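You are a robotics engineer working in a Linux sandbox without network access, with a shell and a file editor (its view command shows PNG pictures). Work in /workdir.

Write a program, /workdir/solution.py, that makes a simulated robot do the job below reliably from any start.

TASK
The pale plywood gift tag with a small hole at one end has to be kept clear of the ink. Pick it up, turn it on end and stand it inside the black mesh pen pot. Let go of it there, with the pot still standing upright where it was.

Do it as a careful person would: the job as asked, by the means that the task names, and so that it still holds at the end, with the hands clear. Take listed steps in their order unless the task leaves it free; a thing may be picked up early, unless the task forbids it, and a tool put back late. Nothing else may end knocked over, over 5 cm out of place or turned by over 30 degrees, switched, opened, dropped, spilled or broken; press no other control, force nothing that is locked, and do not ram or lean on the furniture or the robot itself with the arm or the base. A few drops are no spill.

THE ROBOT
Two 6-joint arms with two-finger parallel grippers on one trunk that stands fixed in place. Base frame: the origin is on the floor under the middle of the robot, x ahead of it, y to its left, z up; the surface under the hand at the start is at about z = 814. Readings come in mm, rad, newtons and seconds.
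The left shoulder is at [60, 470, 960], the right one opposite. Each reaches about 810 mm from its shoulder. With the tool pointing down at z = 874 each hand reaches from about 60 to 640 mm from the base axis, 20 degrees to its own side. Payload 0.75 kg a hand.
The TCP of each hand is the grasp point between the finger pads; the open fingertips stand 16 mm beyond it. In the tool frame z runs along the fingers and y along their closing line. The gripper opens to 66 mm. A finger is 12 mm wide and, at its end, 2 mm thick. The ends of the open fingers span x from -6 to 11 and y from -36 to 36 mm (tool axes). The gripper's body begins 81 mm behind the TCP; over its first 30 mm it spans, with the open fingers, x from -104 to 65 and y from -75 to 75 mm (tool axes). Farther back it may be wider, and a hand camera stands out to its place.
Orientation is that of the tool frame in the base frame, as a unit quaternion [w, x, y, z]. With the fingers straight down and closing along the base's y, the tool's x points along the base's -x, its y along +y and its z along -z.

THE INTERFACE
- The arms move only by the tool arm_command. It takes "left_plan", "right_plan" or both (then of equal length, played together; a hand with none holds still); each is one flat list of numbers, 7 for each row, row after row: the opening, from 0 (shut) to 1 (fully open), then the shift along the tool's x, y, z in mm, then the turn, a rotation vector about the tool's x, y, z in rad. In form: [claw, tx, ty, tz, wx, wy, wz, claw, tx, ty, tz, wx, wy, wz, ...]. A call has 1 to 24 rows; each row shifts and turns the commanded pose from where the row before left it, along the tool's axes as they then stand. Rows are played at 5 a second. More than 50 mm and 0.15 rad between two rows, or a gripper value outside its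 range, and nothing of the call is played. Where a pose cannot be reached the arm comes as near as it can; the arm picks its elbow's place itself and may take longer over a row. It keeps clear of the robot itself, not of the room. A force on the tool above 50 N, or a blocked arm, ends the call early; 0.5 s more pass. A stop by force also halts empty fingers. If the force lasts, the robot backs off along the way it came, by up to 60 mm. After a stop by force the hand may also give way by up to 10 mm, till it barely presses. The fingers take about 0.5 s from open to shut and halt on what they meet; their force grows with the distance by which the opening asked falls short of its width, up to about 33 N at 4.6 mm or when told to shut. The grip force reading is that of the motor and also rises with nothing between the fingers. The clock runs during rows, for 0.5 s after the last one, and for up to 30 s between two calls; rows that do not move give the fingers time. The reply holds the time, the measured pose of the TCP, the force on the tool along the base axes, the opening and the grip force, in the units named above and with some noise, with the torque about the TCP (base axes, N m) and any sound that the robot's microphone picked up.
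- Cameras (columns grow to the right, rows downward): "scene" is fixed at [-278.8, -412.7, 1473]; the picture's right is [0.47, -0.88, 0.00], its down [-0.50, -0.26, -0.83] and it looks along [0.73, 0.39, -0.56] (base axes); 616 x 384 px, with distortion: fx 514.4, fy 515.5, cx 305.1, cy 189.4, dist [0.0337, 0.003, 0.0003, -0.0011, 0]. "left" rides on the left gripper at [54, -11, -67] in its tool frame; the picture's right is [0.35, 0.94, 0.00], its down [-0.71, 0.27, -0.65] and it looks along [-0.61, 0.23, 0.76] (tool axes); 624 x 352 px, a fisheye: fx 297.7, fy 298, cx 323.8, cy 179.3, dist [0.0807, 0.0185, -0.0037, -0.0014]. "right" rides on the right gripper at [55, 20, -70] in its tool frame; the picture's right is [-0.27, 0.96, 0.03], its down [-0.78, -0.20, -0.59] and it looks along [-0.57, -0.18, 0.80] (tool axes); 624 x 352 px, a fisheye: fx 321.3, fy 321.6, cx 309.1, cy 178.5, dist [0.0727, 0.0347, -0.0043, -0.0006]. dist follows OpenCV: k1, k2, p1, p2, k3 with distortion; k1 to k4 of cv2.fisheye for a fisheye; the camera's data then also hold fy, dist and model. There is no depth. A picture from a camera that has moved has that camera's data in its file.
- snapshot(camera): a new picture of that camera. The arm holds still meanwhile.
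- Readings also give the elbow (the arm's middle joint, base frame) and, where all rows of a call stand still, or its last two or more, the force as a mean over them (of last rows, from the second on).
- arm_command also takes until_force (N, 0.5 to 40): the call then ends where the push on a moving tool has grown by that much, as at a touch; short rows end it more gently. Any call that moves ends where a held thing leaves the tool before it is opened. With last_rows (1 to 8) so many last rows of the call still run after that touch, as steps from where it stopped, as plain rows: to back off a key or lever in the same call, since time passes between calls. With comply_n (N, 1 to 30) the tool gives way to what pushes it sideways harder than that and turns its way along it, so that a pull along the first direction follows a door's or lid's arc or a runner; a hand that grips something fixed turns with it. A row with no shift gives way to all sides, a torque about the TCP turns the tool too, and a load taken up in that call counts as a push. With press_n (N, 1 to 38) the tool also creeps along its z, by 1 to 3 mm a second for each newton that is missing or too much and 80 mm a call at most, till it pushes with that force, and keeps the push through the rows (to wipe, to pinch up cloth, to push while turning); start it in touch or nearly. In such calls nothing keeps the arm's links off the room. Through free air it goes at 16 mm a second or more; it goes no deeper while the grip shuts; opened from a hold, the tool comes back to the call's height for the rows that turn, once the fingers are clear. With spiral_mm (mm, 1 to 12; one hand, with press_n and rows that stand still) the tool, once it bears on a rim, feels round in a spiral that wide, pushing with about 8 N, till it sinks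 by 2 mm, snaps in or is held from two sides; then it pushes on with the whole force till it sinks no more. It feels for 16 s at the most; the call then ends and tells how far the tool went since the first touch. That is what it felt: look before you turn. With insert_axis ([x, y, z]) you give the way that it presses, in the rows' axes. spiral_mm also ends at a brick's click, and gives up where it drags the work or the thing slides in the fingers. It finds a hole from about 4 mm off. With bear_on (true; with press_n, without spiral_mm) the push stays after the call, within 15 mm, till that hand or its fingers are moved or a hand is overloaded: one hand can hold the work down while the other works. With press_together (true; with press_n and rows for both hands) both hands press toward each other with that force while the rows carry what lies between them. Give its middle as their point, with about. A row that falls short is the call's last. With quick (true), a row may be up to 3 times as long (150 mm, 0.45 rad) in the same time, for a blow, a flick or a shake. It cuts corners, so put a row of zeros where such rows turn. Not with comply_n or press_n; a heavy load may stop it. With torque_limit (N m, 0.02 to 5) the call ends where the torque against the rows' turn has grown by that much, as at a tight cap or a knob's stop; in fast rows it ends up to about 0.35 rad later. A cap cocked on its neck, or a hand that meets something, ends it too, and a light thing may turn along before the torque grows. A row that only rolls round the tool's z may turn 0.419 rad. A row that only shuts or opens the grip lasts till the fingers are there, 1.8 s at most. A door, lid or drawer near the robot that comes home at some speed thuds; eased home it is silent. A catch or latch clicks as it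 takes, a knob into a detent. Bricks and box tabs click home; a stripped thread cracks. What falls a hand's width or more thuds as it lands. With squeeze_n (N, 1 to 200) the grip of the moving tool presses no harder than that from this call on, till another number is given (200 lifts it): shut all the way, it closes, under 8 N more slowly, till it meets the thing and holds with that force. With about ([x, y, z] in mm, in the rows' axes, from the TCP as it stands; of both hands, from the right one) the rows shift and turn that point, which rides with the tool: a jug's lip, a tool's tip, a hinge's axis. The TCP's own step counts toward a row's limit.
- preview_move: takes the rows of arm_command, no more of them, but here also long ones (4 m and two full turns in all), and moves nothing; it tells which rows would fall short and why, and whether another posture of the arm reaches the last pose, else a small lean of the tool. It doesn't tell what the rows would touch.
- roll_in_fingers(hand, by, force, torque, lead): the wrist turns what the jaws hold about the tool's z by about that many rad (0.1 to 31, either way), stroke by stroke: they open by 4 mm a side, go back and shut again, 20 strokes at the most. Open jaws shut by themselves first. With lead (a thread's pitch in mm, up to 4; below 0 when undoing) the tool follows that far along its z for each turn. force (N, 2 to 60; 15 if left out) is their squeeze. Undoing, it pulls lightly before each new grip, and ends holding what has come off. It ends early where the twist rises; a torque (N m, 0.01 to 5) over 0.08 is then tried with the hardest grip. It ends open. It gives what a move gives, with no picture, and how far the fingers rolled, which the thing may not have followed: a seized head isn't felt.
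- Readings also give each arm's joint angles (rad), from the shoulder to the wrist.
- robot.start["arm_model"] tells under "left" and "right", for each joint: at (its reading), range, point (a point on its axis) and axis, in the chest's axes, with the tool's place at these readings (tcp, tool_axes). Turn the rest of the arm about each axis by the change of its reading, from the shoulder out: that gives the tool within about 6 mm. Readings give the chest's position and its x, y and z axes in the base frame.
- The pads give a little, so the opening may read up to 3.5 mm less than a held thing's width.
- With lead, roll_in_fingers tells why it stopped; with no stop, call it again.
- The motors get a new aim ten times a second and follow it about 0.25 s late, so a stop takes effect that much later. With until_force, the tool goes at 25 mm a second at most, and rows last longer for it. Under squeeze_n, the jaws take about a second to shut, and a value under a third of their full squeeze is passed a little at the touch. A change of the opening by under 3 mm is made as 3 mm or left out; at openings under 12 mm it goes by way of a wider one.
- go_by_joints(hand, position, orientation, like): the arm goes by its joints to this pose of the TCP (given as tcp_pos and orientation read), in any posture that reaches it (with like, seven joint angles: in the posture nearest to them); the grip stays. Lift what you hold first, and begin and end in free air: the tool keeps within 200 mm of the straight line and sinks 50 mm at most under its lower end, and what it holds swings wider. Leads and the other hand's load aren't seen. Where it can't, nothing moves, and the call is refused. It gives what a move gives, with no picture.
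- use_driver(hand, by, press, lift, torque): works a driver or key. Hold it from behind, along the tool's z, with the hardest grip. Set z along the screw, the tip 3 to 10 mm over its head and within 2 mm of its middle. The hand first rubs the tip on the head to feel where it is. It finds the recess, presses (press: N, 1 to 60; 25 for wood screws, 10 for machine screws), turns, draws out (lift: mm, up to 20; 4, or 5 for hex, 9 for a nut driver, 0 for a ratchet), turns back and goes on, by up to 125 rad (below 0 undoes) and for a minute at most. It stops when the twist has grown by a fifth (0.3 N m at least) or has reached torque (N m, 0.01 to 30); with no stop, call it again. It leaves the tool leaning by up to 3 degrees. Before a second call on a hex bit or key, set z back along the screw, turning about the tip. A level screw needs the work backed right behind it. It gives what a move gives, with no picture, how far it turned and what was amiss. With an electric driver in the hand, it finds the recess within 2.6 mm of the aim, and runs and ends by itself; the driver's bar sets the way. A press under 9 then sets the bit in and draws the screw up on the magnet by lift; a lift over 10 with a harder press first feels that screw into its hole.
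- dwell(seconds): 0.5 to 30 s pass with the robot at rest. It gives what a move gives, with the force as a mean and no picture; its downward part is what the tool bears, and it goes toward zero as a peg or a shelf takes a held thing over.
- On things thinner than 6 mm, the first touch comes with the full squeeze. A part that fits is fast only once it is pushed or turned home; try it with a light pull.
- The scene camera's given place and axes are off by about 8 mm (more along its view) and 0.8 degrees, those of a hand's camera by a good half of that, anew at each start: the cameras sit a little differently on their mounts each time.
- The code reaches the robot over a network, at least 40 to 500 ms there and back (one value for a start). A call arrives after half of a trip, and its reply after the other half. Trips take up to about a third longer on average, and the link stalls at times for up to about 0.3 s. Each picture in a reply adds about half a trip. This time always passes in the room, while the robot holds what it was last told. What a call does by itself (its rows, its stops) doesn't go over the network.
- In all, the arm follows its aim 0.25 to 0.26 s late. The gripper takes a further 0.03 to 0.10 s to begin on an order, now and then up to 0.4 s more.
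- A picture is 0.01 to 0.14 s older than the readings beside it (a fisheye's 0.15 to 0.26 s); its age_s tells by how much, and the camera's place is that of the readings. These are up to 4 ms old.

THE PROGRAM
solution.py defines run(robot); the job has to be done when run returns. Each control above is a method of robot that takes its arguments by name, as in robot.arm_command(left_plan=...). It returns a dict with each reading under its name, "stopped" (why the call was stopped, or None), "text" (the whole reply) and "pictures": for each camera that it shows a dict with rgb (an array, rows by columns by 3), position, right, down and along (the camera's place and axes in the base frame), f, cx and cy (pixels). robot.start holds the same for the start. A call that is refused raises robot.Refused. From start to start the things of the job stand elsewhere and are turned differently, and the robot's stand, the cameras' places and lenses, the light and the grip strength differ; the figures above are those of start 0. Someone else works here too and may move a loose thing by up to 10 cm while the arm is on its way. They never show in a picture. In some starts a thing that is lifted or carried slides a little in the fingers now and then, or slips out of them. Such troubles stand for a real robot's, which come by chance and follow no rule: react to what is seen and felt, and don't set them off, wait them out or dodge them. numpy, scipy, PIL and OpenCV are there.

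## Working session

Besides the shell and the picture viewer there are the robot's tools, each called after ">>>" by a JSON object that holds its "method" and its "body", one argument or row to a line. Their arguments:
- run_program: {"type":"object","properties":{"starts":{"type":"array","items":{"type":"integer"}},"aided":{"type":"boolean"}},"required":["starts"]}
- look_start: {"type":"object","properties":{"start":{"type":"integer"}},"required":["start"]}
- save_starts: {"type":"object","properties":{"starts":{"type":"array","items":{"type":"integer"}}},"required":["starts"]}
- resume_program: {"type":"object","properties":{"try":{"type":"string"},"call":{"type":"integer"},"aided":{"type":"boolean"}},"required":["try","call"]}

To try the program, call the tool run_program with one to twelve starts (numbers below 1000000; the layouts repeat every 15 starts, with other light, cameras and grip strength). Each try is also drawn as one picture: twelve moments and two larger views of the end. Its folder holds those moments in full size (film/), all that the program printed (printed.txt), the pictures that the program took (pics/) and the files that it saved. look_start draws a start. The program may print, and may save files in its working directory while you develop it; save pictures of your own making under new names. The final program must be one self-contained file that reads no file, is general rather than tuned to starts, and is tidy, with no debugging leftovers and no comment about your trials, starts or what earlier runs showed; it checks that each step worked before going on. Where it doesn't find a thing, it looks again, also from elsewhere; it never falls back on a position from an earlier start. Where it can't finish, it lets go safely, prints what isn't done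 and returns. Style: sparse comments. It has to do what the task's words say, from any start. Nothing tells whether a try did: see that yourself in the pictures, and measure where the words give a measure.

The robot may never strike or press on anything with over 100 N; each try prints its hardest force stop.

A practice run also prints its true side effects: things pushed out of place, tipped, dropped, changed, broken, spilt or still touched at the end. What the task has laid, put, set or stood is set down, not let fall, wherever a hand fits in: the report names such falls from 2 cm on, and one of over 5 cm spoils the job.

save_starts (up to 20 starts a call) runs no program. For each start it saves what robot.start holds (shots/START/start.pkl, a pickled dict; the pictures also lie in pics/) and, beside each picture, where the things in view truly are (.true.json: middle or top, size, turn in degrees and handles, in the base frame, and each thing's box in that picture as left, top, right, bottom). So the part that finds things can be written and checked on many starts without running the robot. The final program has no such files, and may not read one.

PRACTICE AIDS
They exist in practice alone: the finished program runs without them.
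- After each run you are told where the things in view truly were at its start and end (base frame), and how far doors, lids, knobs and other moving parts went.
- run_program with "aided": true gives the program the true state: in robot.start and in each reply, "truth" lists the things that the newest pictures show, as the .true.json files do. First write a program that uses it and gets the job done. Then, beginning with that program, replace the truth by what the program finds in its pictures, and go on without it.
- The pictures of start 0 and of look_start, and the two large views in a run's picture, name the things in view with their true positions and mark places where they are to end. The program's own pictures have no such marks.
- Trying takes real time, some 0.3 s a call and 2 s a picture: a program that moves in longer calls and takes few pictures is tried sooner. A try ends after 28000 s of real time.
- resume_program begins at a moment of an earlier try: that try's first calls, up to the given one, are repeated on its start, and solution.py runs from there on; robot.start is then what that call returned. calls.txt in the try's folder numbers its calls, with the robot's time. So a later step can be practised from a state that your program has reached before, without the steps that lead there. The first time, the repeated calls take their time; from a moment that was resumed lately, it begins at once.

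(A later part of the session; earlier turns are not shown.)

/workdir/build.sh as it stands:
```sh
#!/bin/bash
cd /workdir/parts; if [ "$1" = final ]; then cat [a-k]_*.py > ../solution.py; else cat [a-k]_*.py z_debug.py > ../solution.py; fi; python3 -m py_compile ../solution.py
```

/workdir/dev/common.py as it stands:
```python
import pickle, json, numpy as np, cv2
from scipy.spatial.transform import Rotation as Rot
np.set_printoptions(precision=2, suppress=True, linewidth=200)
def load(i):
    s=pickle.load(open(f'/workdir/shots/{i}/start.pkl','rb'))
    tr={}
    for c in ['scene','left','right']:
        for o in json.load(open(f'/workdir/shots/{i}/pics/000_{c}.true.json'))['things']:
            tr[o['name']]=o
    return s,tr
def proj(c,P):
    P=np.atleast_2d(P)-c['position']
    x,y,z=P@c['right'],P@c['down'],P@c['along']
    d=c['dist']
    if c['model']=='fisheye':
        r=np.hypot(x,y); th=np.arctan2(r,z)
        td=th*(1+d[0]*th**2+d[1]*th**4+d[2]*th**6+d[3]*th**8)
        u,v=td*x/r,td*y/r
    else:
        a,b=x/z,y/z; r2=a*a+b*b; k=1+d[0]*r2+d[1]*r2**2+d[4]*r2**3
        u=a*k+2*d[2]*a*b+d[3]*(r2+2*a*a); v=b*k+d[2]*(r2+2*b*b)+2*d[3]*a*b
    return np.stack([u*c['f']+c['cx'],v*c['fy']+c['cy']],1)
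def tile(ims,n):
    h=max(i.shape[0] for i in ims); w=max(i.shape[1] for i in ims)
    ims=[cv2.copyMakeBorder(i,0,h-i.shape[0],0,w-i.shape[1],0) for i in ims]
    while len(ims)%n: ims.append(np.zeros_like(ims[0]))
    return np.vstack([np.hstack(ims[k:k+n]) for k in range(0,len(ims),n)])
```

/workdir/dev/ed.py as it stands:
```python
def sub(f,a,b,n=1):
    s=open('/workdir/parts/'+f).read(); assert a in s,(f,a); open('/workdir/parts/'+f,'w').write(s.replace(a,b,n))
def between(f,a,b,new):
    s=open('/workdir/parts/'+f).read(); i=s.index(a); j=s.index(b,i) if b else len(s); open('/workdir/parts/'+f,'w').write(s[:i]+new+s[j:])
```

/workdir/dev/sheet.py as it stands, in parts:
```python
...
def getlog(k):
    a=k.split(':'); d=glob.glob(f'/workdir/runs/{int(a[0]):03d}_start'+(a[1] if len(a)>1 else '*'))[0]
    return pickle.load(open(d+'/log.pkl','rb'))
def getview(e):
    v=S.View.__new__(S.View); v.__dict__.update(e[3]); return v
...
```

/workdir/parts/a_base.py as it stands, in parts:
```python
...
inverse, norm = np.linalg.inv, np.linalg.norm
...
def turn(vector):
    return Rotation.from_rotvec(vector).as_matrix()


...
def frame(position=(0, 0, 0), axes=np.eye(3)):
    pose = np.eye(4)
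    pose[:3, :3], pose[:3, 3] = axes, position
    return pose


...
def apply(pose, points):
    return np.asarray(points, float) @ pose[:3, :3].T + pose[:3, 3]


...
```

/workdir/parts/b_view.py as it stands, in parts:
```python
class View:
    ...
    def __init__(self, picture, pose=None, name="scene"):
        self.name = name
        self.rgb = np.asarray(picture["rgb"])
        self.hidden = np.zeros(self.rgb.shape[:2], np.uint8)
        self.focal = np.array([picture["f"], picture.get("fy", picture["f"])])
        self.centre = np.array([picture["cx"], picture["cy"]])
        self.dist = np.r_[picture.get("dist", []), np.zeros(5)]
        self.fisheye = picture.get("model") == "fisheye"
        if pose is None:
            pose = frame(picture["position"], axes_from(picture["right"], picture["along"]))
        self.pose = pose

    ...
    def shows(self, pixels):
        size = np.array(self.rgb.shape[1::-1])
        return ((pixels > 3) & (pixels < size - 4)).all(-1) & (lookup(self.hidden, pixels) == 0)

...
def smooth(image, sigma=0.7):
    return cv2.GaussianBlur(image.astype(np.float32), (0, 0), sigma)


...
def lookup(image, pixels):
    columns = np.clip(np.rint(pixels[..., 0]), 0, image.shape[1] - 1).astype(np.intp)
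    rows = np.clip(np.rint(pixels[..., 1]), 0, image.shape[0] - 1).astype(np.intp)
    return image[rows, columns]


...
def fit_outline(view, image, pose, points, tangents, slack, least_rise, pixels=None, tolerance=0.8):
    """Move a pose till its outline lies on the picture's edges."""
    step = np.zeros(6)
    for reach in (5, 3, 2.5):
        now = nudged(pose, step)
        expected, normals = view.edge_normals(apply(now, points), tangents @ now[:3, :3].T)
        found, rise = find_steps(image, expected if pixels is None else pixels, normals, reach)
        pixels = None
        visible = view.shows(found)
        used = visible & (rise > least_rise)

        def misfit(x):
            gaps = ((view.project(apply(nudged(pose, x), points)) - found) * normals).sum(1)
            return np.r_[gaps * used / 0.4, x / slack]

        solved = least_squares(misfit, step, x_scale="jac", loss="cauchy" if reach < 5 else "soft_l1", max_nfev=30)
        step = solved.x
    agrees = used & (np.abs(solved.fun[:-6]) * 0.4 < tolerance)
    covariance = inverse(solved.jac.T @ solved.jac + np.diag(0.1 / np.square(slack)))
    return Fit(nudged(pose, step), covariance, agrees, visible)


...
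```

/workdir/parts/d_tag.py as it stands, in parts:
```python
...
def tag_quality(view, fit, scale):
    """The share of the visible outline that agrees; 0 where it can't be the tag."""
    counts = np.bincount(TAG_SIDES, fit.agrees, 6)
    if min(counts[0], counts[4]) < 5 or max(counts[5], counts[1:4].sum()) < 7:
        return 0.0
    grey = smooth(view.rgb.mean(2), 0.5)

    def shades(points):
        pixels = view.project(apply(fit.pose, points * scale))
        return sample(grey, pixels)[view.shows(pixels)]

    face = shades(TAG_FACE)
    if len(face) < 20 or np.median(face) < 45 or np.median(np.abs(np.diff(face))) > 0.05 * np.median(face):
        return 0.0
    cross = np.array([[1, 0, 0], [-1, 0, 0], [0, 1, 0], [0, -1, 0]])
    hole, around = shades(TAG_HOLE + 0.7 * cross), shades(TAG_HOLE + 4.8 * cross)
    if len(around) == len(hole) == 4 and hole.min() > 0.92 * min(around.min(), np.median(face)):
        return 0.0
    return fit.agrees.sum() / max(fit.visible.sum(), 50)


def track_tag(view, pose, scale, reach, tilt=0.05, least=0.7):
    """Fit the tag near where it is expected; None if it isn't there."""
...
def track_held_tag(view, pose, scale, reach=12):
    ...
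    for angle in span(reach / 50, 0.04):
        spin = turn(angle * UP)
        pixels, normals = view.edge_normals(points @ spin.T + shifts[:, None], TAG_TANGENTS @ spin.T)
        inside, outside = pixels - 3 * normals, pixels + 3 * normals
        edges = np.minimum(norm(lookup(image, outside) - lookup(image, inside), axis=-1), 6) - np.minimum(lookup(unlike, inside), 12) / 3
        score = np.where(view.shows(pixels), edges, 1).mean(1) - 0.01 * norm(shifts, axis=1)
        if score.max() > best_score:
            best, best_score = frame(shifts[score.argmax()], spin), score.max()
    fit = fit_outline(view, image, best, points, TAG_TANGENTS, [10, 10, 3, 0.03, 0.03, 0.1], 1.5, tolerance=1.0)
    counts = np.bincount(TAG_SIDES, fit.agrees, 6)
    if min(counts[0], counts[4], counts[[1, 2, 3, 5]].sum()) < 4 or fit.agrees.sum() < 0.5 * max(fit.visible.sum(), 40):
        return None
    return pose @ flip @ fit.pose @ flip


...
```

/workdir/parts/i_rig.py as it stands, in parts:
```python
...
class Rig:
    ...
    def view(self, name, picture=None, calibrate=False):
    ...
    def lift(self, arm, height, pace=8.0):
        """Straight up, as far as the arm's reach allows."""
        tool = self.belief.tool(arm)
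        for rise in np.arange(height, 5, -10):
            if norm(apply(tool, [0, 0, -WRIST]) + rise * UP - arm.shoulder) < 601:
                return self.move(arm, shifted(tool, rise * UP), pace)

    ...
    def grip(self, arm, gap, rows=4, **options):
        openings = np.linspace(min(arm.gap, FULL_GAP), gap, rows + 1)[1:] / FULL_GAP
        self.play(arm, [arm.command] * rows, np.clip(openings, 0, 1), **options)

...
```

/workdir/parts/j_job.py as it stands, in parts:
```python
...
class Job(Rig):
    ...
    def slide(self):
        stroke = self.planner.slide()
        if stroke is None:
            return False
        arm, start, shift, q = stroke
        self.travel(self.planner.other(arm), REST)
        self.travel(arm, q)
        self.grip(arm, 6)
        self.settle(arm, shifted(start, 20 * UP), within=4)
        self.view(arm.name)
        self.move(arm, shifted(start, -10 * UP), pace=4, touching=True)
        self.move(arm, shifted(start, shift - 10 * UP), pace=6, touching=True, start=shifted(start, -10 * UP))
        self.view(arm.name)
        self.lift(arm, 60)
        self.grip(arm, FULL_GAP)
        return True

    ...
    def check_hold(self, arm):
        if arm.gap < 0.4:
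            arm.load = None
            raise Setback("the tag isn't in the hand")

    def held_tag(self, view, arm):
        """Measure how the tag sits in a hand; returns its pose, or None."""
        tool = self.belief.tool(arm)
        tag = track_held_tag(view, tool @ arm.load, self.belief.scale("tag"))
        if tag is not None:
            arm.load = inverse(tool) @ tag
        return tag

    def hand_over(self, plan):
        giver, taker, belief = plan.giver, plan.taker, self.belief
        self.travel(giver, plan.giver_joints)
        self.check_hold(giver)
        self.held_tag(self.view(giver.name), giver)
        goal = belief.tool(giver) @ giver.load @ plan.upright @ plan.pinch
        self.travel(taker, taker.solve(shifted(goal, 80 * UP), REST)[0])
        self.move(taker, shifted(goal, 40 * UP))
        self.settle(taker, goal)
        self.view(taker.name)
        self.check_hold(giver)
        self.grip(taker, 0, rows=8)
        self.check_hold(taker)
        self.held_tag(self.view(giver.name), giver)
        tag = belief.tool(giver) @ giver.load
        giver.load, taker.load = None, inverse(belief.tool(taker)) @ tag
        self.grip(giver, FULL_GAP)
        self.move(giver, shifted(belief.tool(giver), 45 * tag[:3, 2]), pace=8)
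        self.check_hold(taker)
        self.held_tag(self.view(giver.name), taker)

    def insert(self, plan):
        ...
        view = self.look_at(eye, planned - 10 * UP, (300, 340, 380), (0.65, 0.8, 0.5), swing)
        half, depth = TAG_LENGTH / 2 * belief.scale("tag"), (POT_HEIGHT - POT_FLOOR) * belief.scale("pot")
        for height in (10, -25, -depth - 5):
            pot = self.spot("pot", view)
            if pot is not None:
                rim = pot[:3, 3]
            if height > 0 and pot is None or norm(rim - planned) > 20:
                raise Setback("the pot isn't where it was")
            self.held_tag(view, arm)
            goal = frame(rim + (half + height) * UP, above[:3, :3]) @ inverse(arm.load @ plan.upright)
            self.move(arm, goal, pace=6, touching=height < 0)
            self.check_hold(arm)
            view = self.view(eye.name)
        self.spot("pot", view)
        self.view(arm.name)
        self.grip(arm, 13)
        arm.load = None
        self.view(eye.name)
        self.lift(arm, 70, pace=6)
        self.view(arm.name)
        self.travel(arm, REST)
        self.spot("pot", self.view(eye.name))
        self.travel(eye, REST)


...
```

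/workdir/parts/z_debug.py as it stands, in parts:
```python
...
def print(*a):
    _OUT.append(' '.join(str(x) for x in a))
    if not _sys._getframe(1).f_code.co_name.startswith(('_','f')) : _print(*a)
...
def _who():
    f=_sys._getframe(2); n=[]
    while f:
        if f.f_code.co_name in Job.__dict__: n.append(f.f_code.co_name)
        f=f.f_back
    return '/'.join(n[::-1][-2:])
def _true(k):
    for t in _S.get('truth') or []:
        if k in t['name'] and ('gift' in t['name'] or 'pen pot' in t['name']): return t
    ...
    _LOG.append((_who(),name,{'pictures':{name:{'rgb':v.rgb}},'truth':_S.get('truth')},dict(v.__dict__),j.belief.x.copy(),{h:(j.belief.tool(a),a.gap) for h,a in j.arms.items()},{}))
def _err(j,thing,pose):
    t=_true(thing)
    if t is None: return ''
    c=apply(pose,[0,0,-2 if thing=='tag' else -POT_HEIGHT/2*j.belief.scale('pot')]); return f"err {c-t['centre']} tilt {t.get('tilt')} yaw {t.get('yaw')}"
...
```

View /workdir/pics/sheet.png

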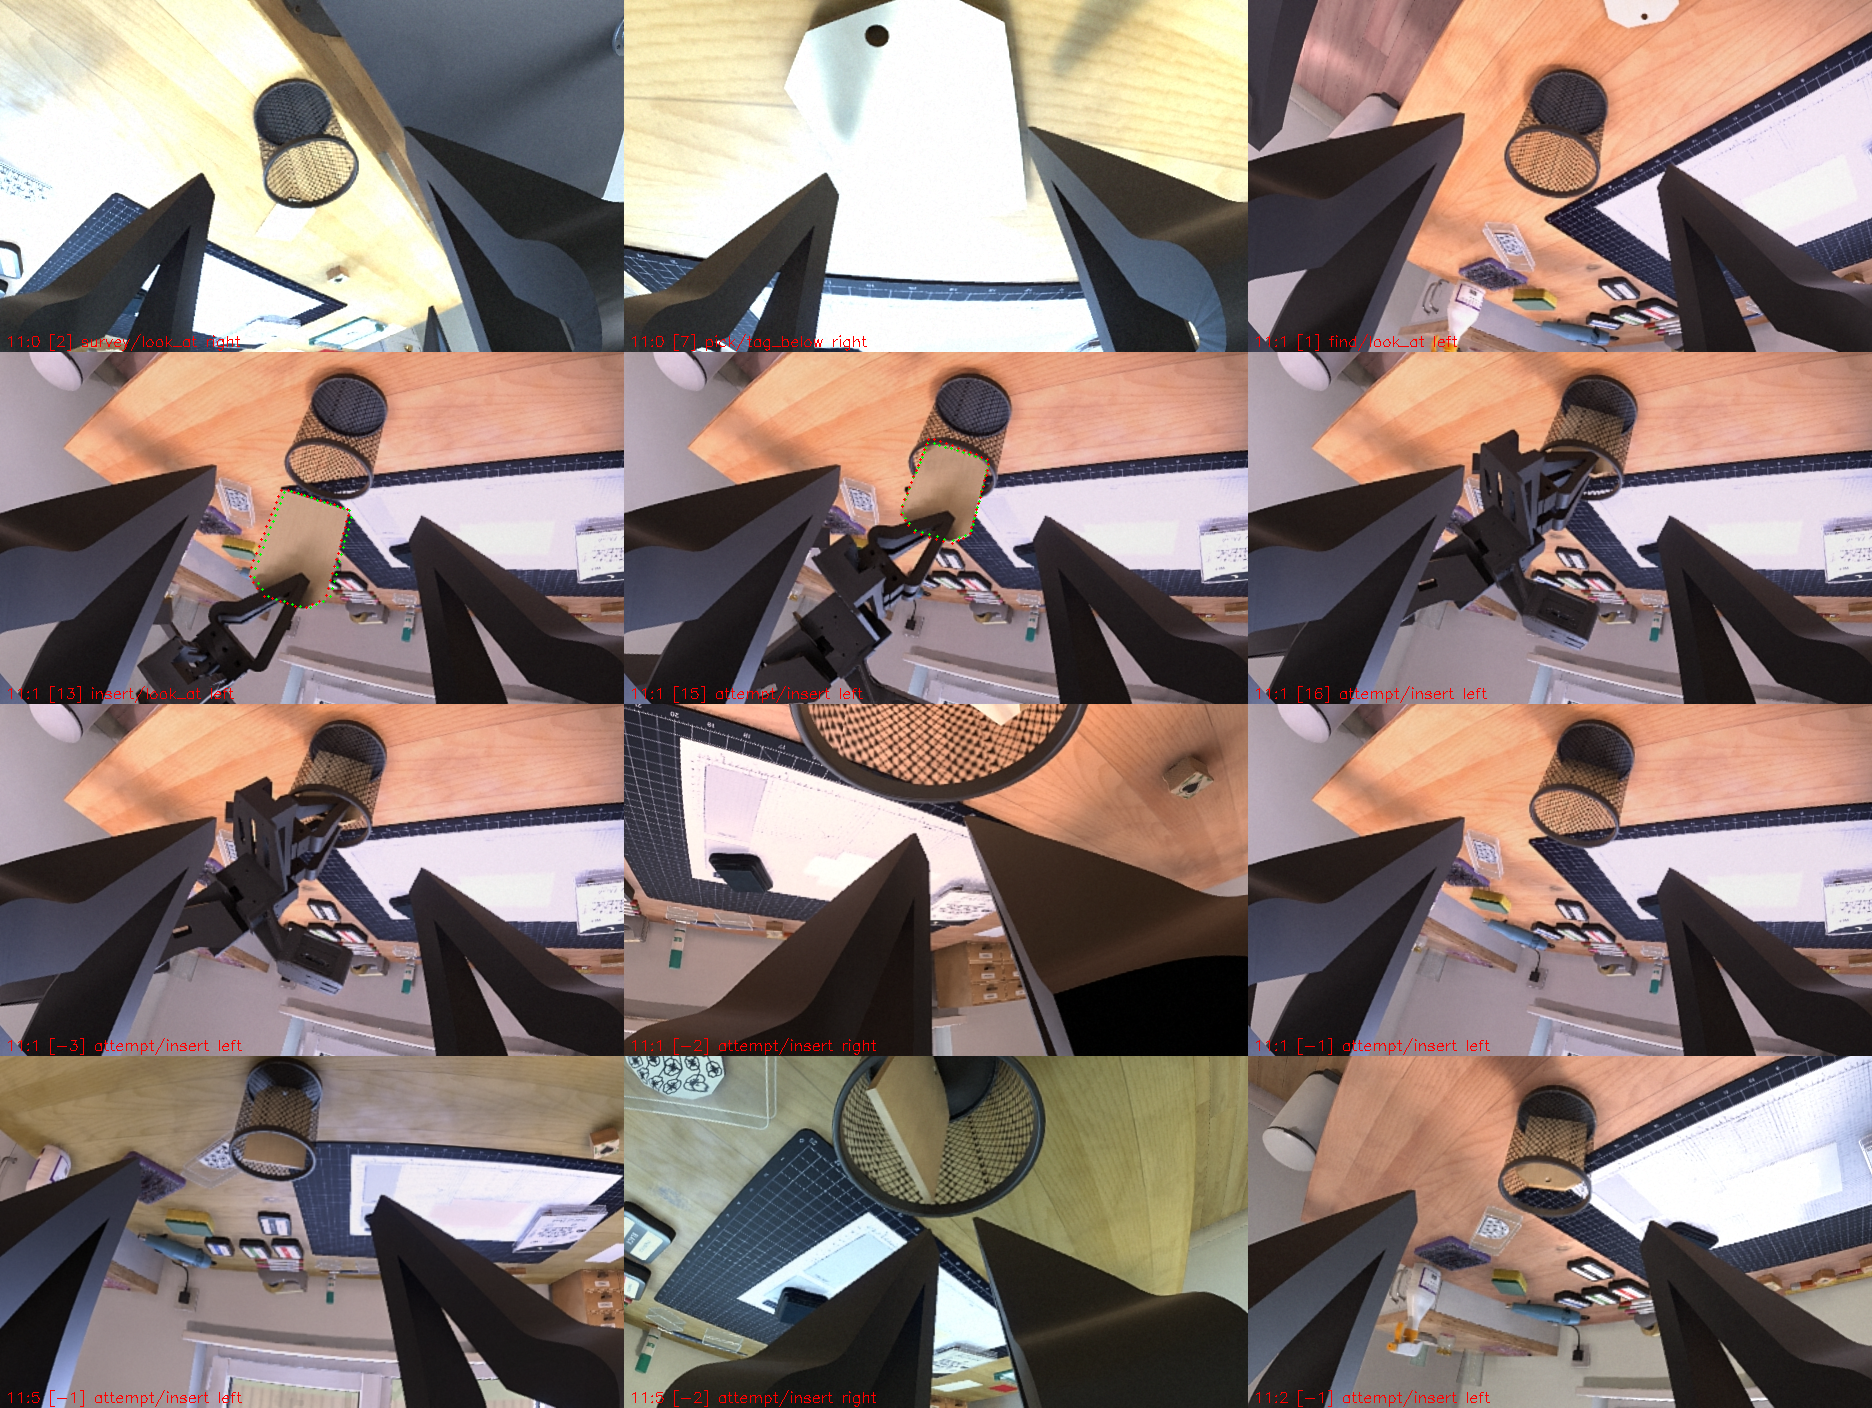

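```bash
cd /workdir/dev; python3 - <<'E'
from ed import *
sub('b_view.py','''        self.focal =''','''        self.glare = cv2.erode(np.uint8(smooth(self.rgb, 1.0).min(2) > 244), np.ones((5, 5), np.uint8))
        self.focal =''')
sub('b_view.py','''        visible = view.shows(found)
''','''        visible = view.shows(found) & (lookup(view.glare, found) == 0)
''')
sub('d_tag.py','if min(counts[0], counts[4]) < 5 or max(counts[5], counts[1:4].sum()) < 7:','if min(counts[:2].sum(), counts[3:5].sum()) < 5 or max(counts[5], counts[1:4].sum()) < 7:')
sub('d_tag.py','max(fit.visible.sum(), 50)','max(fit.visible.sum(), 40)')
sub('d_tag.py','[10, 10, 3, 0.03, 0.03, 0.1]','[10, 10, 3, 0.005, 0.02, 0.1]')
sub('j_job.py','''            self.held_tag(view, arm)
''','''            if height > -30:
                self.held_tag(view, arm)
''')
sub('j_job.py','''        self.view(arm.name)
        self.grip(arm, 13)
        arm.load = None
        self.view(eye.name)
        self.lift(arm, 70, pace=6)
        self.view(arm.name)
''','''        self.grip(arm, 13)
        arm.load = None
        self.view(eye.name)
        self.lift(arm, 70, pace=6)
''')
sub('j_job.py','''        self.view(taker.name)
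        self.check_hold(giver)''','''        self.check_hold(giver)''')
sub('z_debug.py','''def _err(''','''    t,p=_true('tag'),_true('pot')
    if 'insert' in _who() and t and p: print(f"[{len(_LOG)-1}] TRUE pot {p['centre']} {p.get('tilt')} tag {np.subtract(t['centre'],p['centre'])} tilt {t.get('tilt')} z {t.get('foot_top_z')}")
def _err(''')
E
cd ..; ./build.sh; cd dev; python3 - <<'E'
from sheet import *
L=getlog('11:0')
for i,e in enumerate(L):
    if 'tag_below' in e[0]:
        v=getview(e); x=e[4]; v.glare=cv2.erode(np.uint8(S.smooth(v.rgb, 1.0).min(2) > 244), np.ones((5, 5), np.uint8))
        pose=S.frame([x[24],x[25],x[26]+x[34]+4*x[32]],S.turn(x[27]*S.UP))
        f=S.track_tag(v,pose,x[32],20)
        print(i,f and (f.agrees.sum(),f.visible.sum(),S.apply(S.inverse(f.pose)@e[5]['right'][0],S.TIP+[[0,33,0],[0,-33,0]]).ravel()))
print([t for t in getlog('11:1')[-1][2]['truth'] if 'gift' in t['name']])
E
```

```text
5 (np.int64(67), np.int64(67), array([ 14. , -35.2,  66.6,  14.6,  30.8,  66. ]))
6 (np.int64(75), np.int64(87), array([  5.9, -33. ,  26.8,   6. ,  33. ,  26.6]))
7 (np.int64(49), np.int64(53), array([  0.1, -33.5,   8.6,   0.1,  32.5,   8.4]))
13 (np.int64(68), np.int64(69), array([ 12.7, -32.9,  61.6,  12.8,  33.1,  61. ]))
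14 (np.int64(70), np.int64(87), array([  6.2, -34.4,  27.5,   6.3,  31.6,  27.2]))
15 (np.int64(59), np.int64(76), array([  0.5, -32.9,   7.6,   0.6,  33.1,   7.3]))
21 (np.int64(67), np.int64(68), array([ 15.2, -33.4,  60.3,  14.9,  32.6,  60.3]))
22 (np.int64(73), np.int64(92), array([  7.9, -32.8,  22.7,   7.9,  33.2,  23. ]))
23 (np.int64(48), np.int64(52), array([ -1. , -32.2,   8.8,  -0.9,  33.8,   8.3]))
29 (np.int64(68), np.int64(77), array([ 11.2, -33. ,  65.4,  11.5,  33. ,  65.1]))
30 (np.int64(56), np.int64(56), array([  5. , -33.3,  26.6,   5.2,  32.7,  26.4]))
36 (np.int64(75), np.int64(82), array([ 14.9, -30.4,  59.2,  14.7,  35.6,  59.2]))
37 (np.int64(55), np.int64(58), array([  1.3, -33.7,  28.4,   1.8,  32.3,  27.5]))
[{'name': 'plywood gift tag', 'centre': [461.0, -101.0, 830.0], 'size': [93.0, 62.0, 4.0], 'yaw': 149.0, 'tilt': 119, 'foot_top_z': [789.0, 872.0]}]
```

>>> {"method": "run_program", "body": {
  "starts": [0,3,4,6,7,8,9,10,11,12,13,14],
  "aided": true
}}

```text
start 0: the program ran to its end; ended at 256 s after 125 calls; force stops 0; side effects: tag is still touched; picture: runs/012_start0/film.png
truly, at the start (base frame, mm): plywood gift tag middle [395.0, -38.0, 817.0], turned -155.0 degrees; pen pot middle [272.0, -187.0, 867.0], turned -6.0 degrees; wooden heart stamp middle [434.0, 182.0, 827.0], turned -89.0 degrees; long acrylic block middle [590.0, -361.0, 827.0], turned -85.0 degrees; poppy field cling stamp middle [590.0, -362.0, 816.0], turned 95.0 degrees
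truly, at the end (base frame, mm): plywood gift tag middle [399.0, -34.0, 823.0], turned -155.0 degrees; pen pot middle [272.0, -187.0, 867.0], turned -6.0 degrees; wooden heart stamp middle [434.0, 182.0, 827.0], turned -89.0 degrees; grid paper middle [692.0, 69.0, 818.0], its own corners [[546.0, 302.0, 818.0], [539.0, -160.0, 818.0], [839.0, -164.0, 818.0], [845.0, 298.0, 818.0]], 100% lying open; white card strip middle [710.0, 66.0, 820.0], its own corners [[682.0, 142.0, 820.0], [677.0, -8.0, 820.0], [738.0, -10.0, 820.0], [743.0, 140.0, 821.0]], 100% lying open; folded white card base middle [712.0, 95.0, 819.0], its own corners [[658.0, 170.0, 820.0], [656.0, 21.0, 820.0], [656.0, 21.0, 818.0], [658.0, 170.0, 818.0]], 52% lying open; black cutting mat middle [759.0, 63.0, 816.0], turned -91.0 degrees; black ink pad middle [769.0, -88.0, 828.0], turned -69.0 degrees; poppy field cling stamp middle [590.0, -362.0, 816.0], turned 95.0 degrees; long acrylic block middle [590.0, -361.0, 827.0], turned -85.0 degrees; dragonfly cling stamp middle [705.0, 230.0, 822.0], turned -80.0 degrees; wheat ear cling stamp middle [688.0, 297.0, 822.0], turned 10.0 degrees
truly, parts that move: stamp cleaner spray trigger turns from 0 (shut) to 20 (open) degrees: -0 at the start, -0 to -0 on the way, -0 at the end
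setback: the tag isn't where it was
setback: the tag isn't where it was
setback: the tag isn't where it was
setback: the tag isn't where it was
setback: the tag isn't where it was

start 3: the program ran to its end; ended at 119 s after 53 calls; force stops 0; side effects: none; picture: runs/012_start3/film.png
truly, at the start (base frame, mm): plywood gift tag middle [330.0, 117.0, 710.0], turned -176.0 degrees; pen pot middle [386.0, -14.0, 753.0], turned -101.0 degrees; wooden heart stamp middle [380.0, 256.0, 719.0], turned -65.0 degrees
truly, at the end (base frame, mm): plywood gift tag middle [388.0, -11.0, 753.0], turned 103.0 degrees; pen pot middle [386.0, -14.0, 753.0], turned -101.0 degrees; stamp cleaner spray trigger middle [503.0, -617.0, 874.0], turned to -0.0 degrees (shut 0.0, open 20.0); wooden heart stamp middle [380.0, 256.0, 719.0], turned -65.0 degrees; stamp scrub pad middle [468.0, -471.0, 715.0], turned -53.0 degrees; long acrylic block middle [504.0, -310.0, 719.0], turned -57.0 degrees
truly, parts that move: stamp cleaner spray trigger turns from 0 (shut) to 20 (open) degrees: -0 at the start, -0 to -0 on the way, -0 at the end; poppy stamp case lid turns from 0 (shut) to 184 (open) degrees: -0 at the start, -0 to -0 on the way, -0 at the end; plate of the stamping platform turns from 0 (shut) to 108 (open) degrees: -0.2 at the start, -0.2 to -0.2 on the way, -0.2 at the end

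start 4: the program ran to its end; ended at 157 s after 72 calls; force stops 0; side effects: tag is still touched; picture: runs/012_start4/film.png
truly, at the start (base frame, mm): plywood gift tag middle [323.0, 75.0, 714.0], turned -17.0 degrees; pen pot middle [345.0, -32.0, 758.0], turned -131.0 degrees; wooden heart stamp middle [351.0, 223.0, 723.0], turned -126.0 degrees; long acrylic block middle [531.0, -215.0, 723.0], turned -119.0 degrees; poppy field cling stamp middle [531.0, -215.0, 714.0], turned 61.0 degrees; grid paper middle [618.0, 191.0, 715.0], its own corners [[468.0, 376.0, 715.0], [510.0, -21.0, 715.0], [767.0, 6.0, 715.0], [726.0, 403.0, 715.0]], 100% lying open
truly, at the end (base frame, mm): plywood gift tag middle [344.0, -24.0, 875.0], turned -86.0 degrees; pen pot middle [345.0, -32.0, 758.0], turned -131.0 degrees; wooden heart stamp middle [351.0, 223.0, 723.0], turned -126.0 degrees; long acrylic block middle [531.0, -215.0, 723.0], turned -119.0 degrees; poppy field cling stamp middle [531.0, -215.0, 714.0], turned 61.0 degrees; grid paper middle [618.0, 191.0, 715.0], its own corners [[468.0, 376.0, 715.0], [510.0, -21.0, 715.0], [767.0, 6.0, 715.0], [726.0, 403.0, 715.0]], 100% lying open; white card strip middle [633.0, 190.0, 717.0], its own corners [[601.0, 253.0, 717.0], [612.0, 124.0, 717.0], [665.0, 128.0, 717.0], [654.0, 257.0, 717.0]], 100% lying open; black ink pad middle [699.0, 64.0, 724.0], turned -62.0 degrees; folded white card base middle [632.0, 215.0, 716.0], its own corners [[579.0, 275.0, 717.0], [592.0, 146.0, 717.0], [592.0, 146.0, 715.0], [579.0, 275.0, 715.0]], 52% lying open; black cutting mat middle [676.0, 193.0, 714.0], turned -84.0 degrees
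truly, parts that move: stamp cleaner spray trigger turns from 0 (shut) to 20 (open) degrees: -0 at the start, -0 to -0 on the way, -0 at the end; poppy stamp case lid turns from 0 (shut) to 184 (open) degrees: -0 at the start, -0 to -0 on the way, -0 at the end; plate of the stamping platform turns from 0 (shut) to 108 (open) degrees: -0.2 at the start, -0.2 to -0.2 on the way, -0.2 at the end
setback: stopped in row 7 (left hand): the held thing left the tool; the commanded pose is now the measured one
setback: the pot isn't where it was
setback: row 1 steps farther than a row can; nothing moved
setback: row 1 steps farther than a row can; nothing moved
setback: row 1 steps farther than a row can; nothing moved

start 6: the program ran to its end; ended at 122 s after 61 calls; force stops 0; side effects: none; picture: runs/012_start6/film.png
truly, at the start (base frame, mm): plywood gift tag middle [433.0, -16.0, 719.0], turned 89.0 degrees; pen pot middle [348.0, -126.0, 763.0], turned -121.0 degrees; wooden heart stamp middle [448.0, 150.0, 727.0], turned -132.0 degrees
truly, at the end (base frame, mm): plywood gift tag middle [346.0, -122.0, 763.0], turned -42.0 degrees; pen pot middle [348.0, -126.0, 763.0], turned -121.0 degrees; stamp cleaner spray trigger middle [556.0, -653.0, 888.0], turned to -0.0 degrees (shut 0.0, open 20.0); long acrylic block middle [535.0, -332.0, 728.0], turned -53.0 degrees; poppy field cling stamp middle [535.0, -332.0, 718.0], turned 127.0 degrees
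truly, parts that move: stamp cleaner spray trigger turns from 0 (shut) to 20 (open) degrees: -0 at the start, -0 to -0 on the way, -0 at the end; poppy stamp case lid turns from 0 (shut) to 184 (open) degrees: -0 at the start, -0 to -0 on the way, -0 at the end; plate of the stamping platform turns from 0 (shut) to 108 (open) degrees: -0.2 at the start, -0.2 to -0.2 on the way, -0.2 at the end

start 7: the program ran to its end; ended at 137 s after 56 calls; force stops 0; side effects: none; picture: runs/012_start7/film.png
truly, at the start (base frame, mm): plywood gift tag middle [382.0, 143.0, 733.0], turned 138.0 degrees; pen pot middle [323.0, -37.0, 778.0], turned 132.0 degrees; wooden heart stamp middle [386.0, 273.0, 742.0], turned -109.0 degrees
truly, at the end (base frame, mm): plywood gift tag middle [329.0, -36.0, 778.0], turned 165.0 degrees; pen pot middle [323.0, -37.0, 778.0], turned 132.0 degrees; stamp cleaner spray trigger middle [458.0, -581.0, 903.0], turned to -0.0 degrees (shut 0.0, open 20.0); stamp cleaner spray middle [476.0, -604.0, 839.0], turned -53.0 degrees; wooden heart stamp middle [386.0, 273.0, 742.0], turned -109.0 degrees; long acrylic block middle [519.0, -307.0, 743.0], turned -48.0 degrees; poppy field cling stamp middle [519.0, -308.0, 733.0], turned 132.0 degrees; stamp scrub pad middle [529.0, -477.0, 739.0], turned -101.0 degrees
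truly, parts that move: stamp cleaner spray trigger turns from 0 (shut) to 20 (open) degrees: -0 at the start, -0 to -0 on the way, -0 at the end; poppy stamp case lid turns from 0 (shut) to 184 (open) degrees: -0 at the start, -0 to -0 on the way, -0 at the end

start 8: the program ran to its end; ended at 232 s after 98 calls; force stops 0; side effects: none; picture: runs/012_start8/film.png
truly, at the start (base frame, mm): plywood gift tag middle [456.0, 142.0, 727.0], turned -48.0 degrees; pen pot middle [419.0, -1.0, 771.0], turned -121.0 degrees; wooden heart stamp middle [385.0, 278.0, 736.0], turned -67.0 degrees
truly, at the end (base frame, mm): plywood gift tag middle [415.0, 5.0, 771.0], turned 100.0 degrees; pen pot middle [415.0, 6.0, 771.0], turned -121.0 degrees; stamp cleaner spray trigger middle [587.0, -565.0, 896.0], turned to -0.0 degrees (shut 0.0, open 20.0); wooden heart stamp middle [385.0, 278.0, 736.0], turned -67.0 degrees; stamp cleaner spray middle [615.0, -573.0, 831.0], turned -16.0 degrees; stamp scrub pad middle [566.0, -444.0, 732.0], turned -100.0 degrees; long acrylic block middle [555.0, -266.0, 736.0], turned -32.0 degrees
truly, parts that move: stamp cleaner spray trigger turns from 0 (shut) to 20 (open) degrees: -0 at the start, -0 to -0 on the way, -0 at the end; poppy stamp case lid turns from 0 (shut) to 184 (open) degrees: -0 at the start, -0 to -0 on the way, -0 at the end
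setback: stopped in row 12 (left hand): the held thing left the tool; the commanded pose is now the measured one

start 9: the program ran to its end; ended at 167 s after 80 calls; force stops 0; side effects: none; picture: runs/012_start9/film.png
truly, at the start (base frame, mm): plywood gift tag middle [503.0, 22.0, 805.0], turned -92.0 degrees; pen pot middle [392.0, -103.0, 855.0], turned 179.0 degrees; wooden heart stamp middle [440.0, 206.0, 815.0], turned -30.0 degrees
truly, at the end (base frame, mm): plywood gift tag middle [396.0, -101.0, 855.0], turned -1.0 degrees; pen pot middle [388.0, -105.0, 855.0], turned 178.0 degrees; wooden heart stamp middle [440.0, 206.0, 815.0], turned -30.0 degrees; stamp cleaner spray trigger middle [637.0, -721.0, 992.0], turned to -0.0 degrees (shut 0.0, open 20.0)
truly, parts that move: stamp cleaner spray trigger turns from 0 (shut) to 20 (open) degrees: -0 at the start, -0 to -0 on the way, -0 at the end; poppy stamp case lid turns from 0 (shut) to 184 (open) degrees: -0 at the start, -0 to -0 on the way, -0 at the end; plate of the stamping platform turns from 0 (shut) to 108 (open) degrees: -0.2 at the start, -0.2 to -0.2 on the way, -0.2 at the end

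start 10: the program ran to its end; ended at 148 s after 70 calls; force stops 0; side effects: tag is still touched; picture: runs/012_start10/film.png
truly, at the start (base frame, mm): plywood gift tag middle [350.0, -20.0, 734.0], turned -150.0 degrees; pen pot middle [298.0, -135.0, 780.0], turned -46.0 degrees; wooden heart stamp middle [389.0, 127.0, 743.0], turned -150.0 degrees; grid paper middle [690.0, -4.0, 735.0], its own corners [[577.0, 219.0, 735.0], [533.0, -198.0, 735.0], [803.0, -227.0, 735.0], [848.0, 190.0, 735.0]], 100% lying open; white card strip middle [706.0, -8.0, 737.0], its own corners [[687.0, 63.0, 738.0], [669.0, -72.0, 737.0], [725.0, -79.0, 737.0], [742.0, 56.0, 738.0]], 100% lying open
truly, at the end (base frame, mm): plywood gift tag middle [299.0, -139.0, 895.0], turned -73.0 degrees; pen pot middle [298.0, -135.0, 780.0], turned -46.0 degrees; grid paper middle [690.0, -4.0, 735.0], its own corners [[577.0, 219.0, 735.0], [533.0, -198.0, 735.0], [803.0, -227.0, 735.0], [848.0, 190.0, 735.0]], 100% lying open; white card strip middle [706.0, -8.0, 737.0], its own corners [[687.0, 63.0, 738.0], [669.0, -72.0, 737.0], [725.0, -79.0, 737.0], [742.0, 56.0, 738.0]], 100% lying open; wooden heart stamp middle [389.0, 127.0, 743.0], turned -150.0 degrees; folded white card base middle [710.0, 18.0, 736.0], its own corners [[668.0, 91.0, 737.0], [653.0, -44.0, 737.0], [653.0, -44.0, 736.0], [668.0, 91.0, 736.0]], 52% lying open; black ink pad middle [746.0, -152.0, 744.0], turned -74.0 degrees; long acrylic block middle [544.0, -384.0, 744.0], turned -101.0 degrees; black cutting mat middle [750.0, -15.0, 734.0], turned -96.0 degrees; poppy field cling stamp middle [544.0, -384.0, 734.0], turned 79.0 degrees; dragonfly cling stamp middle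 [716.0, 142.0, 739.0], turned -85.0 degrees; black ink pad lid middle [750.0, -366.0, 738.0], turned -94.0 degrees; wheat ear cling stamp middle [706.0, 203.0, 739.0], turned 5.0 degrees
truly, parts that move: stamp cleaner spray trigger turns from 0 (shut) to 20 (open) degrees: -0 at the start, -0 to -0 on the way, -0 at the end; poppy stamp case lid turns from 0 (shut) to 184 (open) degrees: -0 at the start, -0 to -0 on the way, -0 at the end
setback: stopped in row 8 (left hand): the held thing left the tool; the commanded pose is now the measured one
setback: the pot isn't where it was
setback: row 1 steps farther than a row can; nothing moved
setback: row 1 steps farther than a row can; nothing moved
setback: row 1 steps farther than a row can; nothing moved

start 11: the program ran to its end; ended at 76 s after 40 calls; force stops 1, the hardest at 50 N; side effects: tag is still touched; picture: runs/012_start11/film.png
truly, at the start (base frame, mm): plywood gift tag middle [351.0, 117.0, 801.0], turned -75.0 degrees; pen pot middle [337.0, -19.0, 850.0], turned -147.0 degrees; wooden heart stamp middle [433.0, 273.0, 811.0], turned -65.0 degrees
truly, at the end (base frame, mm): plywood gift tag middle [362.0, 93.0, 989.0], turned 131.0 degrees; pen pot middle [337.0, -19.0, 850.0], turned -147.0 degrees; wooden heart stamp middle [433.0, 273.0, 811.0], turned -65.0 degrees; grid paper middle [735.0, 80.0, 802.0], its own corners [[611.0, 318.0, 802.0], [568.0, -131.0, 802.0], [859.0, -158.0, 802.0], [901.0, 291.0, 802.0]], 100% lying open; white card strip middle [752.0, 76.0, 804.0], its own corners [[730.0, 152.0, 804.0], [714.0, 7.0, 804.0], [773.0, 0.0, 805.0], [790.0, 145.0, 805.0]], 100% lying open; folded white card base middle [756.0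, 104.0, 803.0], its own corners [[710.0, 182.0, 804.0], [696.0, 36.0, 804.0], [696.0, 36.0, 803.0], [710.0, 182.0, 803.0]], 52% lying open; dragonfly cling stamp middle [761.0, 237.0, 806.0], turned -84.0 degrees; black cutting mat middle [799.0, 69.0, 800.0], turned -95.0 degrees
truly, parts that move: stamp cleaner spray trigger turns from 0 (shut) to 20 (open) degrees: -0 at the start, -0 to -0 on the way, -0 at the end
setback: stopped in row 13 (left hand): the force on the tool passed its limit at 50 N (the readings are from after the stop) (hand on the other arm); the commanded pose is now the measured one
setback: row 1 steps farther than a row can; nothing moved
setback: row 1 steps farther than a row can; nothing moved
setback: row 1 steps farther than a row can; nothing moved
setback: row 1 steps farther than a row can; nothing moved

start 12: the program ran to its end; ended at 120 s after 55 calls; force stops 1, the hardest at 50 N; side effects: tag is still touched; picture: runs/012_start12/film.png
truly, at the start (base frame, mm): plywood gift tag middle [331.0, 185.0, 786.0], turned -156.0 degrees; pen pot middle [351.0, -38.0, 835.0], turned -48.0 degrees; wooden heart stamp middle [481.0, 266.0, 796.0], turned -91.0 degrees
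truly, at the end (base frame, mm): plywood gift tag middle [397.0, 22.0, 986.0], turned 25.0 degrees; pen pot middle [351.0, -38.0, 835.0], turned -48.0 degrees; wooden heart stamp middle [481.0, 266.0, 796.0], turned -91.0 degrees; grid paper middle [722.0, 160.0, 787.0], its own corners [[569.0, 380.0, 787.0], [583.0, -69.0, 787.0], [874.0, -60.0, 787.0], [860.0, 390.0, 787.0]], 100% lying open; white card strip middle [739.0, 158.0, 789.0], its own corners [[708.0, 231.0, 789.0], [710.0, 85.0, 789.0], [769.0, 86.0, 789.0], [768.0, 231.0, 790.0]], 100% lying open
truly, parts that move: stamp cleaner spray trigger turns from 0 (shut) to 20 (open) degrees: -0 at the start, -0 to -0 on the way, -0 at the end
setback: the tag isn't where it was
setback: stopped in row 11 (left hand): the force on the tool passed its limit at 50 N (the readings are from after the stop) (hand on the other arm); the commanded pose is now the measured one
setback: row 1 steps farther than a row can; nothing moved
setback: row 1 steps farther than a row can; nothing moved
setback: row 1 steps farther than a row can; nothing moved

start 13: the program ran to its end; ended at 154 s after 71 calls; force stops 0; side effects: none; picture: runs/012_start13/film.png
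truly, at the start (base frame, mm): plywood gift tag middle [437.0, 23.0, 711.0], turned -109.0 degrees; pen pot middle [358.0, -213.0, 755.0], turned 15.0 degrees; wooden heart stamp middle [458.0, 156.0, 720.0], turned -71.0 degrees; stamp cleaner spray trigger middle [503.0, -638.0, 877.0], turned to -0.0 degrees (shut 0.0, open 20.0); long acrylic block middle [579.0, -364.0, 721.0], turned -87.0 degrees; poppy field cling stamp middle [579.0, -364.0, 711.0], turned 93.0 degrees; stamp scrub pad middle [534.0, -528.0, 717.0], turned -99.0 degrees; stamp cleaner spray middle [524.0, -658.0, 814.0], turned -45.0 degrees; sponge middle [704.0, -488.0, 725.0]; black ink pad lid middle [723.0, -331.0, 716.0], turned -101.0 degrees; grid paper middle [671.0, 15.0, 712.0], its own corners [[562.0, 227.0, 712.0], [523.0, -171.0, 712.0], [780.0, -197.0, 712.0], [820.0, 201.0, 712.0]], 100% lying open; white card strip middle [686.0, 11.0, 714.0], its own corners [[668.0, 79.0, 715.0], [652.0, -50.0, 714.0], [705.0, -56.0, 715.0], [720.0, 73.0, 715.0]], 100% lying open; folded white card base middle [691.0, 36.0, 713.0], its own corners [[650.0, 105.0, 714.0], [637.0, -24.0, 714.0], [637.0, -24.0, 713.0], [650.0, 105.0, 713.0]], 52% lying open; dragonfly cling stamp middle [696.0, 155.0, 716.0], turned -85.0 degrees
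truly, at the end (base frame, mm): plywood gift tag middle [357.0, -210.0, 755.0], turned 126.0 degrees; pen pot middle [358.0, -213.0, 755.0], turned 15.0 degrees; stamp cleaner spray trigger middle [503.0, -638.0, 877.0], turned to -0.0 degrees (shut 0.0, open 20.0)
truly, parts that move: stamp cleaner spray trigger turns from 0 (shut) to 20 (open) degrees: -0 at the start, -0 to -0 on the way, -0 at the end; poppy stamp case lid turns from 0 (shut) to 184 (open) degrees: -0 at the start, -0 to -0 on the way, -0 at the end
setback: the tag isn't where it was

start 14: the program ran to its end; ended at 128 s after 53 calls; force stops 0; side effects: none; picture: runs/012_start14/film.png
truly, at the start (base frame, mm): plywood gift tag middle [285.0, 94.0, 738.0], turned 3.0 degrees; pen pot middle [340.0, -126.0, 783.0], turned -152.0 degrees; wooden heart stamp middle [448.0, 139.0, 747.0], turned -142.0 degrees; grid paper middle [662.0, 28.0, 739.0], its own corners [[540.0, 243.0, 739.0], [517.0, -172.0, 739.0], [785.0, -186.0, 739.0], [808.0, 228.0, 739.0]], 100% lying open
truly, at the end (base frame, mm): plywood gift tag middle [342.0, -123.0, 783.0], turned 141.0 degrees; pen pot middle [340.0, -126.0, 783.0], turned -152.0 degrees; stamp cleaner spray trigger middle [458.0, -662.0, 909.0], turned to -0.0 degrees (shut 0.0, open 20.0); long acrylic block middle [580.0, -357.0, 748.0], turned -117.0 degrees; poppy field cling stamp middle [580.0, -357.0, 738.0], turned 63.0 degrees
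truly, parts that move: stamp cleaner spray trigger turns from 0 (shut) to 20 (open) degrees: -0 at the start, -0 to -0 on the way, -0 at the end; poppy stamp case lid turns from 0 (shut) to 184 (open) degrees: -0 at the start, -0 to -0 on the way, -0 at the end; plate of the stamping platform turns from 0 (shut) to 108 (open) degrees: -0.2 at the start, -0.2 to -0.2 on the way, -0.2 at the end
```

```bash
cd /workdir; f(){ sed 's/ held \[.*//; s/tilt [0-9]* yaw [-0-9.]*//; s/ F \[[^]]*\]//' | cut -c1-150; }; for s in 11 12; do echo == $s; grep PLAN runs/012_start$s/dbg.txt | f; grep -B3 -m1 STOP runs/012_start$s/dbg.txt | f; done; for s in 4 10; do echo == $s; grep -B4 -m1 STOP runs/012_start$s/dbg.txt | f;  grep -B2 -A3 -m1 "pot isn" runs/012_start$s/dbg.txt | f; done; echo == 8; grep -B4 -m1 STOP runs/012_start8/dbg.txt | f; echo == 0; grep -B4 setback runs/012_start0/dbg.txt | grep -v '^--\|setback' | f | head -12; cd dev; python3 sheet.py 0.75 12:0 8,-1 12:4 -1 12:10 -1; python3 - <<'E'
from common import *
import glob
a=cv2.imread('/workdir/pics/sheet.png'); o=[]
for s in (11,12):
    f=sorted(glob.glob(f'/workdir/runs/012_start{s}/film/*')); print(f[-3:])
    im=cv2.imread(f'/workdir/runs/012_start{s}/film.png'); print(im.shape)
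    h=im.shape[0]; im=im[int(h*.6):]; o.append(cv2.resize(im,(936,int(im.shape[0]*936/im.shape[1])),interpolation=cv2.INTER_AREA))
cv2.imwrite('/workdir/pics/sheet.png',np.vstack([a,np.hstack(o)]))
E
```

```text
== 11
PLAN left lean 12 along 0 room 24 end 1 xup -1.0 at [-40.  -1. 156.] pinch 40 offs [-0.   0.2  0.1 -1.7  0.6  4.  -0.4 -0.1 -0.1  1.8 -0.1  1.8]
grip c33 left to 66.0: 66.0 force 0.0
   move c34 left attempt/hand_over miss [ 0.2 -2.2  1.1 -0.1 -0.4  0.1] gap 66.0
[11] c35 held left d [ 0.7  1.   1.3  0.2  1.8 -0. ] err [-1.4  3.6  0.2] 
  STOP 36 attempt/insert stopped in row 13 (left hand): the force on the tool passed its limit at 50 N (the readings are from after the stop) (hand on
== 12
PLAN left lean 6 along 0 room 42 end 1 xup -1.0 at [  15. -130.  155.] pinch 30 offs [-0.4 -0.3 -0.3  2.8 -0.2 -1.5 -0.5 -0.4  0.3  1.2 -0.  -0.6]
PLAN left lean 6 along 0 room 38 end -1 xup -1.0 at [ -6. -66. 156.] pinch 30 offs [-0.6 -0.3 -0.3  2.9 -0.1 -1.8 -0.7 -0.4  0.2  1.2  0.  -0.7]
grip c46 left to 66.0: 66.0 force 0.0
   move c47 left attempt/hand_over miss [ 1.9 -1.5  4.5 -0.9 -0.4  0.1] gap 66.0
[17] c48 held left d [-1.2  0.7  0.6  1.   1.2 -0. ] err [2.8 0.4 0.1] 
  STOP 49 attempt/insert stopped in row 11 (left hand): the force on the tool passed its limit at 50 N (the readings are from after the stop) (hand on
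== 4
[7] c19 spot tag left [327.5  80.1 714.8] sc 0.930 err [ 4.5  5.1 -1.2]  tips [-17.6  32.4   9.5] [-17.5 -33.6   9.8]
   move c20 left attempt/pick miss [-0.7 -0.7  5.3  0.2  0.2 -0. ] gap 66.0
[8] c21 spot tag left [327.   79.8 714.7] sc 0.931 err [ 4.   4.8 -1.3]  tips [-18.1  32.7  -1.6] [-18.1 -33.3  -1.7]
grip c22 left to 0.0: 54.5 force 24.4
  STOP 23 attempt/pick stopped in row 7 (left hand): the held thing left the tool; the commanded pose is now the measured one
[21] TRUE pot [345.0, -32.0, 758.0] 0 tag [ -1.   8. 117.] tilt 90 z [832.0, 918.0]
[21] c69 spot pot left none
setback: the pot isn't where it was
  REFUSED arm_command attempt/insert row 1 steps farther than a row can; nothing moved
setback: row 1 steps farther than a row can; nothing moved
  REFUSED arm_command attempt/insert row 1 steps farther than a row can; nothing moved
== 10
   move c20 left attempt/pick miss [-0.7  0.8  6.1  0.3 -0.2  0. ] gap 64.8
[8] c21 spot tag left [349.3 -22.4 736.8] sc 0.977 err [-0.7 -2.4  0.8]  tips [ 0.3 30.6 -2.5] [  0.4 -34.2  -2.1]
grip c22 left to 0.0: 57.2 force 32.5
   move c23 left attempt/pick miss [-2.4  2.3 -9.5  1.3  0.7  0. ] gap 57.2
  STOP 24 attempt/hand_over stopped in row 8 (left hand): the held thing left the tool; the commanded pose is now the measured one
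[21] TRUE pot [298.0, -135.0, 780.0] 0 tag [  1.  -4. 115.] tilt 90 z [850.0, 940.0]
[21] c67 spot pot right none
setback: the pot isn't where it was
  REFUSED arm_command attempt/insert row 1 steps farther than a row can; nothing moved
setback: row 1 steps farther than a row can; nothing moved
  REFUSED arm_command attempt/insert row 1 steps farther than a row can; nothing moved
== 8
   move c20 left attempt/pick miss [-0.4 -1.1  4.9 -0.1 -0.1 -0.5] gap 66.0
[8] c21 spot tag left [464.2 142.4 730.5] sc 0.950 err [8.2 0.4 1.5]  tips [ 1.  32.  -2.8] [  0.4 -34.   -3. ]
grip c22 left to 0.0: 55.9 force 24.7
   move c23 left attempt/pick miss [-2.6  2.7 -6.3  0.8  0.8 -0. ] gap 55.9
  STOP 24 attempt/hand_over stopped in row 12 (left hand): the held thing left the tool; the commanded pose is now the measured one
== 0
   move c28 right attempt/pick miss [ 2.7  1.4  0.1  0.4 -0.1  0. ] gap 66.0
[10] c29 spot tag right [399.5 -32.9 813.1] sc 1.080 err [ 1.5  2.1 -5.9]  tips [ -3.  -33.4   9.2] [-3.1 32.5  8.6]
   move c30 right attempt/pick miss [-0.   0.1  5.5  0.2 -0.6  0.2] gap 65.5
[11] c31 spot tag right none
   move c49 right attempt/pick miss [ 1.6  0.3  2.6  0.2 -0.4  0. ] gap 66.0
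[19] c50 spot tag right [399.2 -33.6 815.2] sc 1.078 err [ 1.2  1.4 -3.8]  tips [ -1.5 -33.5  10.8] [-1.6 32.5 10.9]
   move c51 right attempt/pick miss [ 1.6  2.8 10.2  0.7 -0.5 -0.3] gap 66.0
[20] c52 spot tag right none
   move c71 right attempt/pick miss [ 1.2  1.   1.3 -0.3 -0.1  0.3] gap 66.0
[28] c72 spot tag right [398.7 -34.2 816.1] sc 1.077 err [ 0.7  1.8 -2.9]  tips [ -0.5 -34.2   8.3] [-0.9 31.8  8.4]
   move c73 right attempt/pick miss [-0.2  1.   5.2  0.5 -0.4 -0.1] gap 66.0
[29] c74 spot tag right none
['/workdir/runs/012_start11/film/09_66s.png', '/workdir/runs/012_start11/film/10_75s.png', '/workdir/runs/012_start11/film/11_76s.png']
(1000, 1280, 3)
['/workdir/runs/012_start12/film/09_101s.png', '/workdir/runs/012_start12/film/10_109s.png', '/workdir/runs/012_start12/film/11_120s.png']
(1000, 1280, 3)
```

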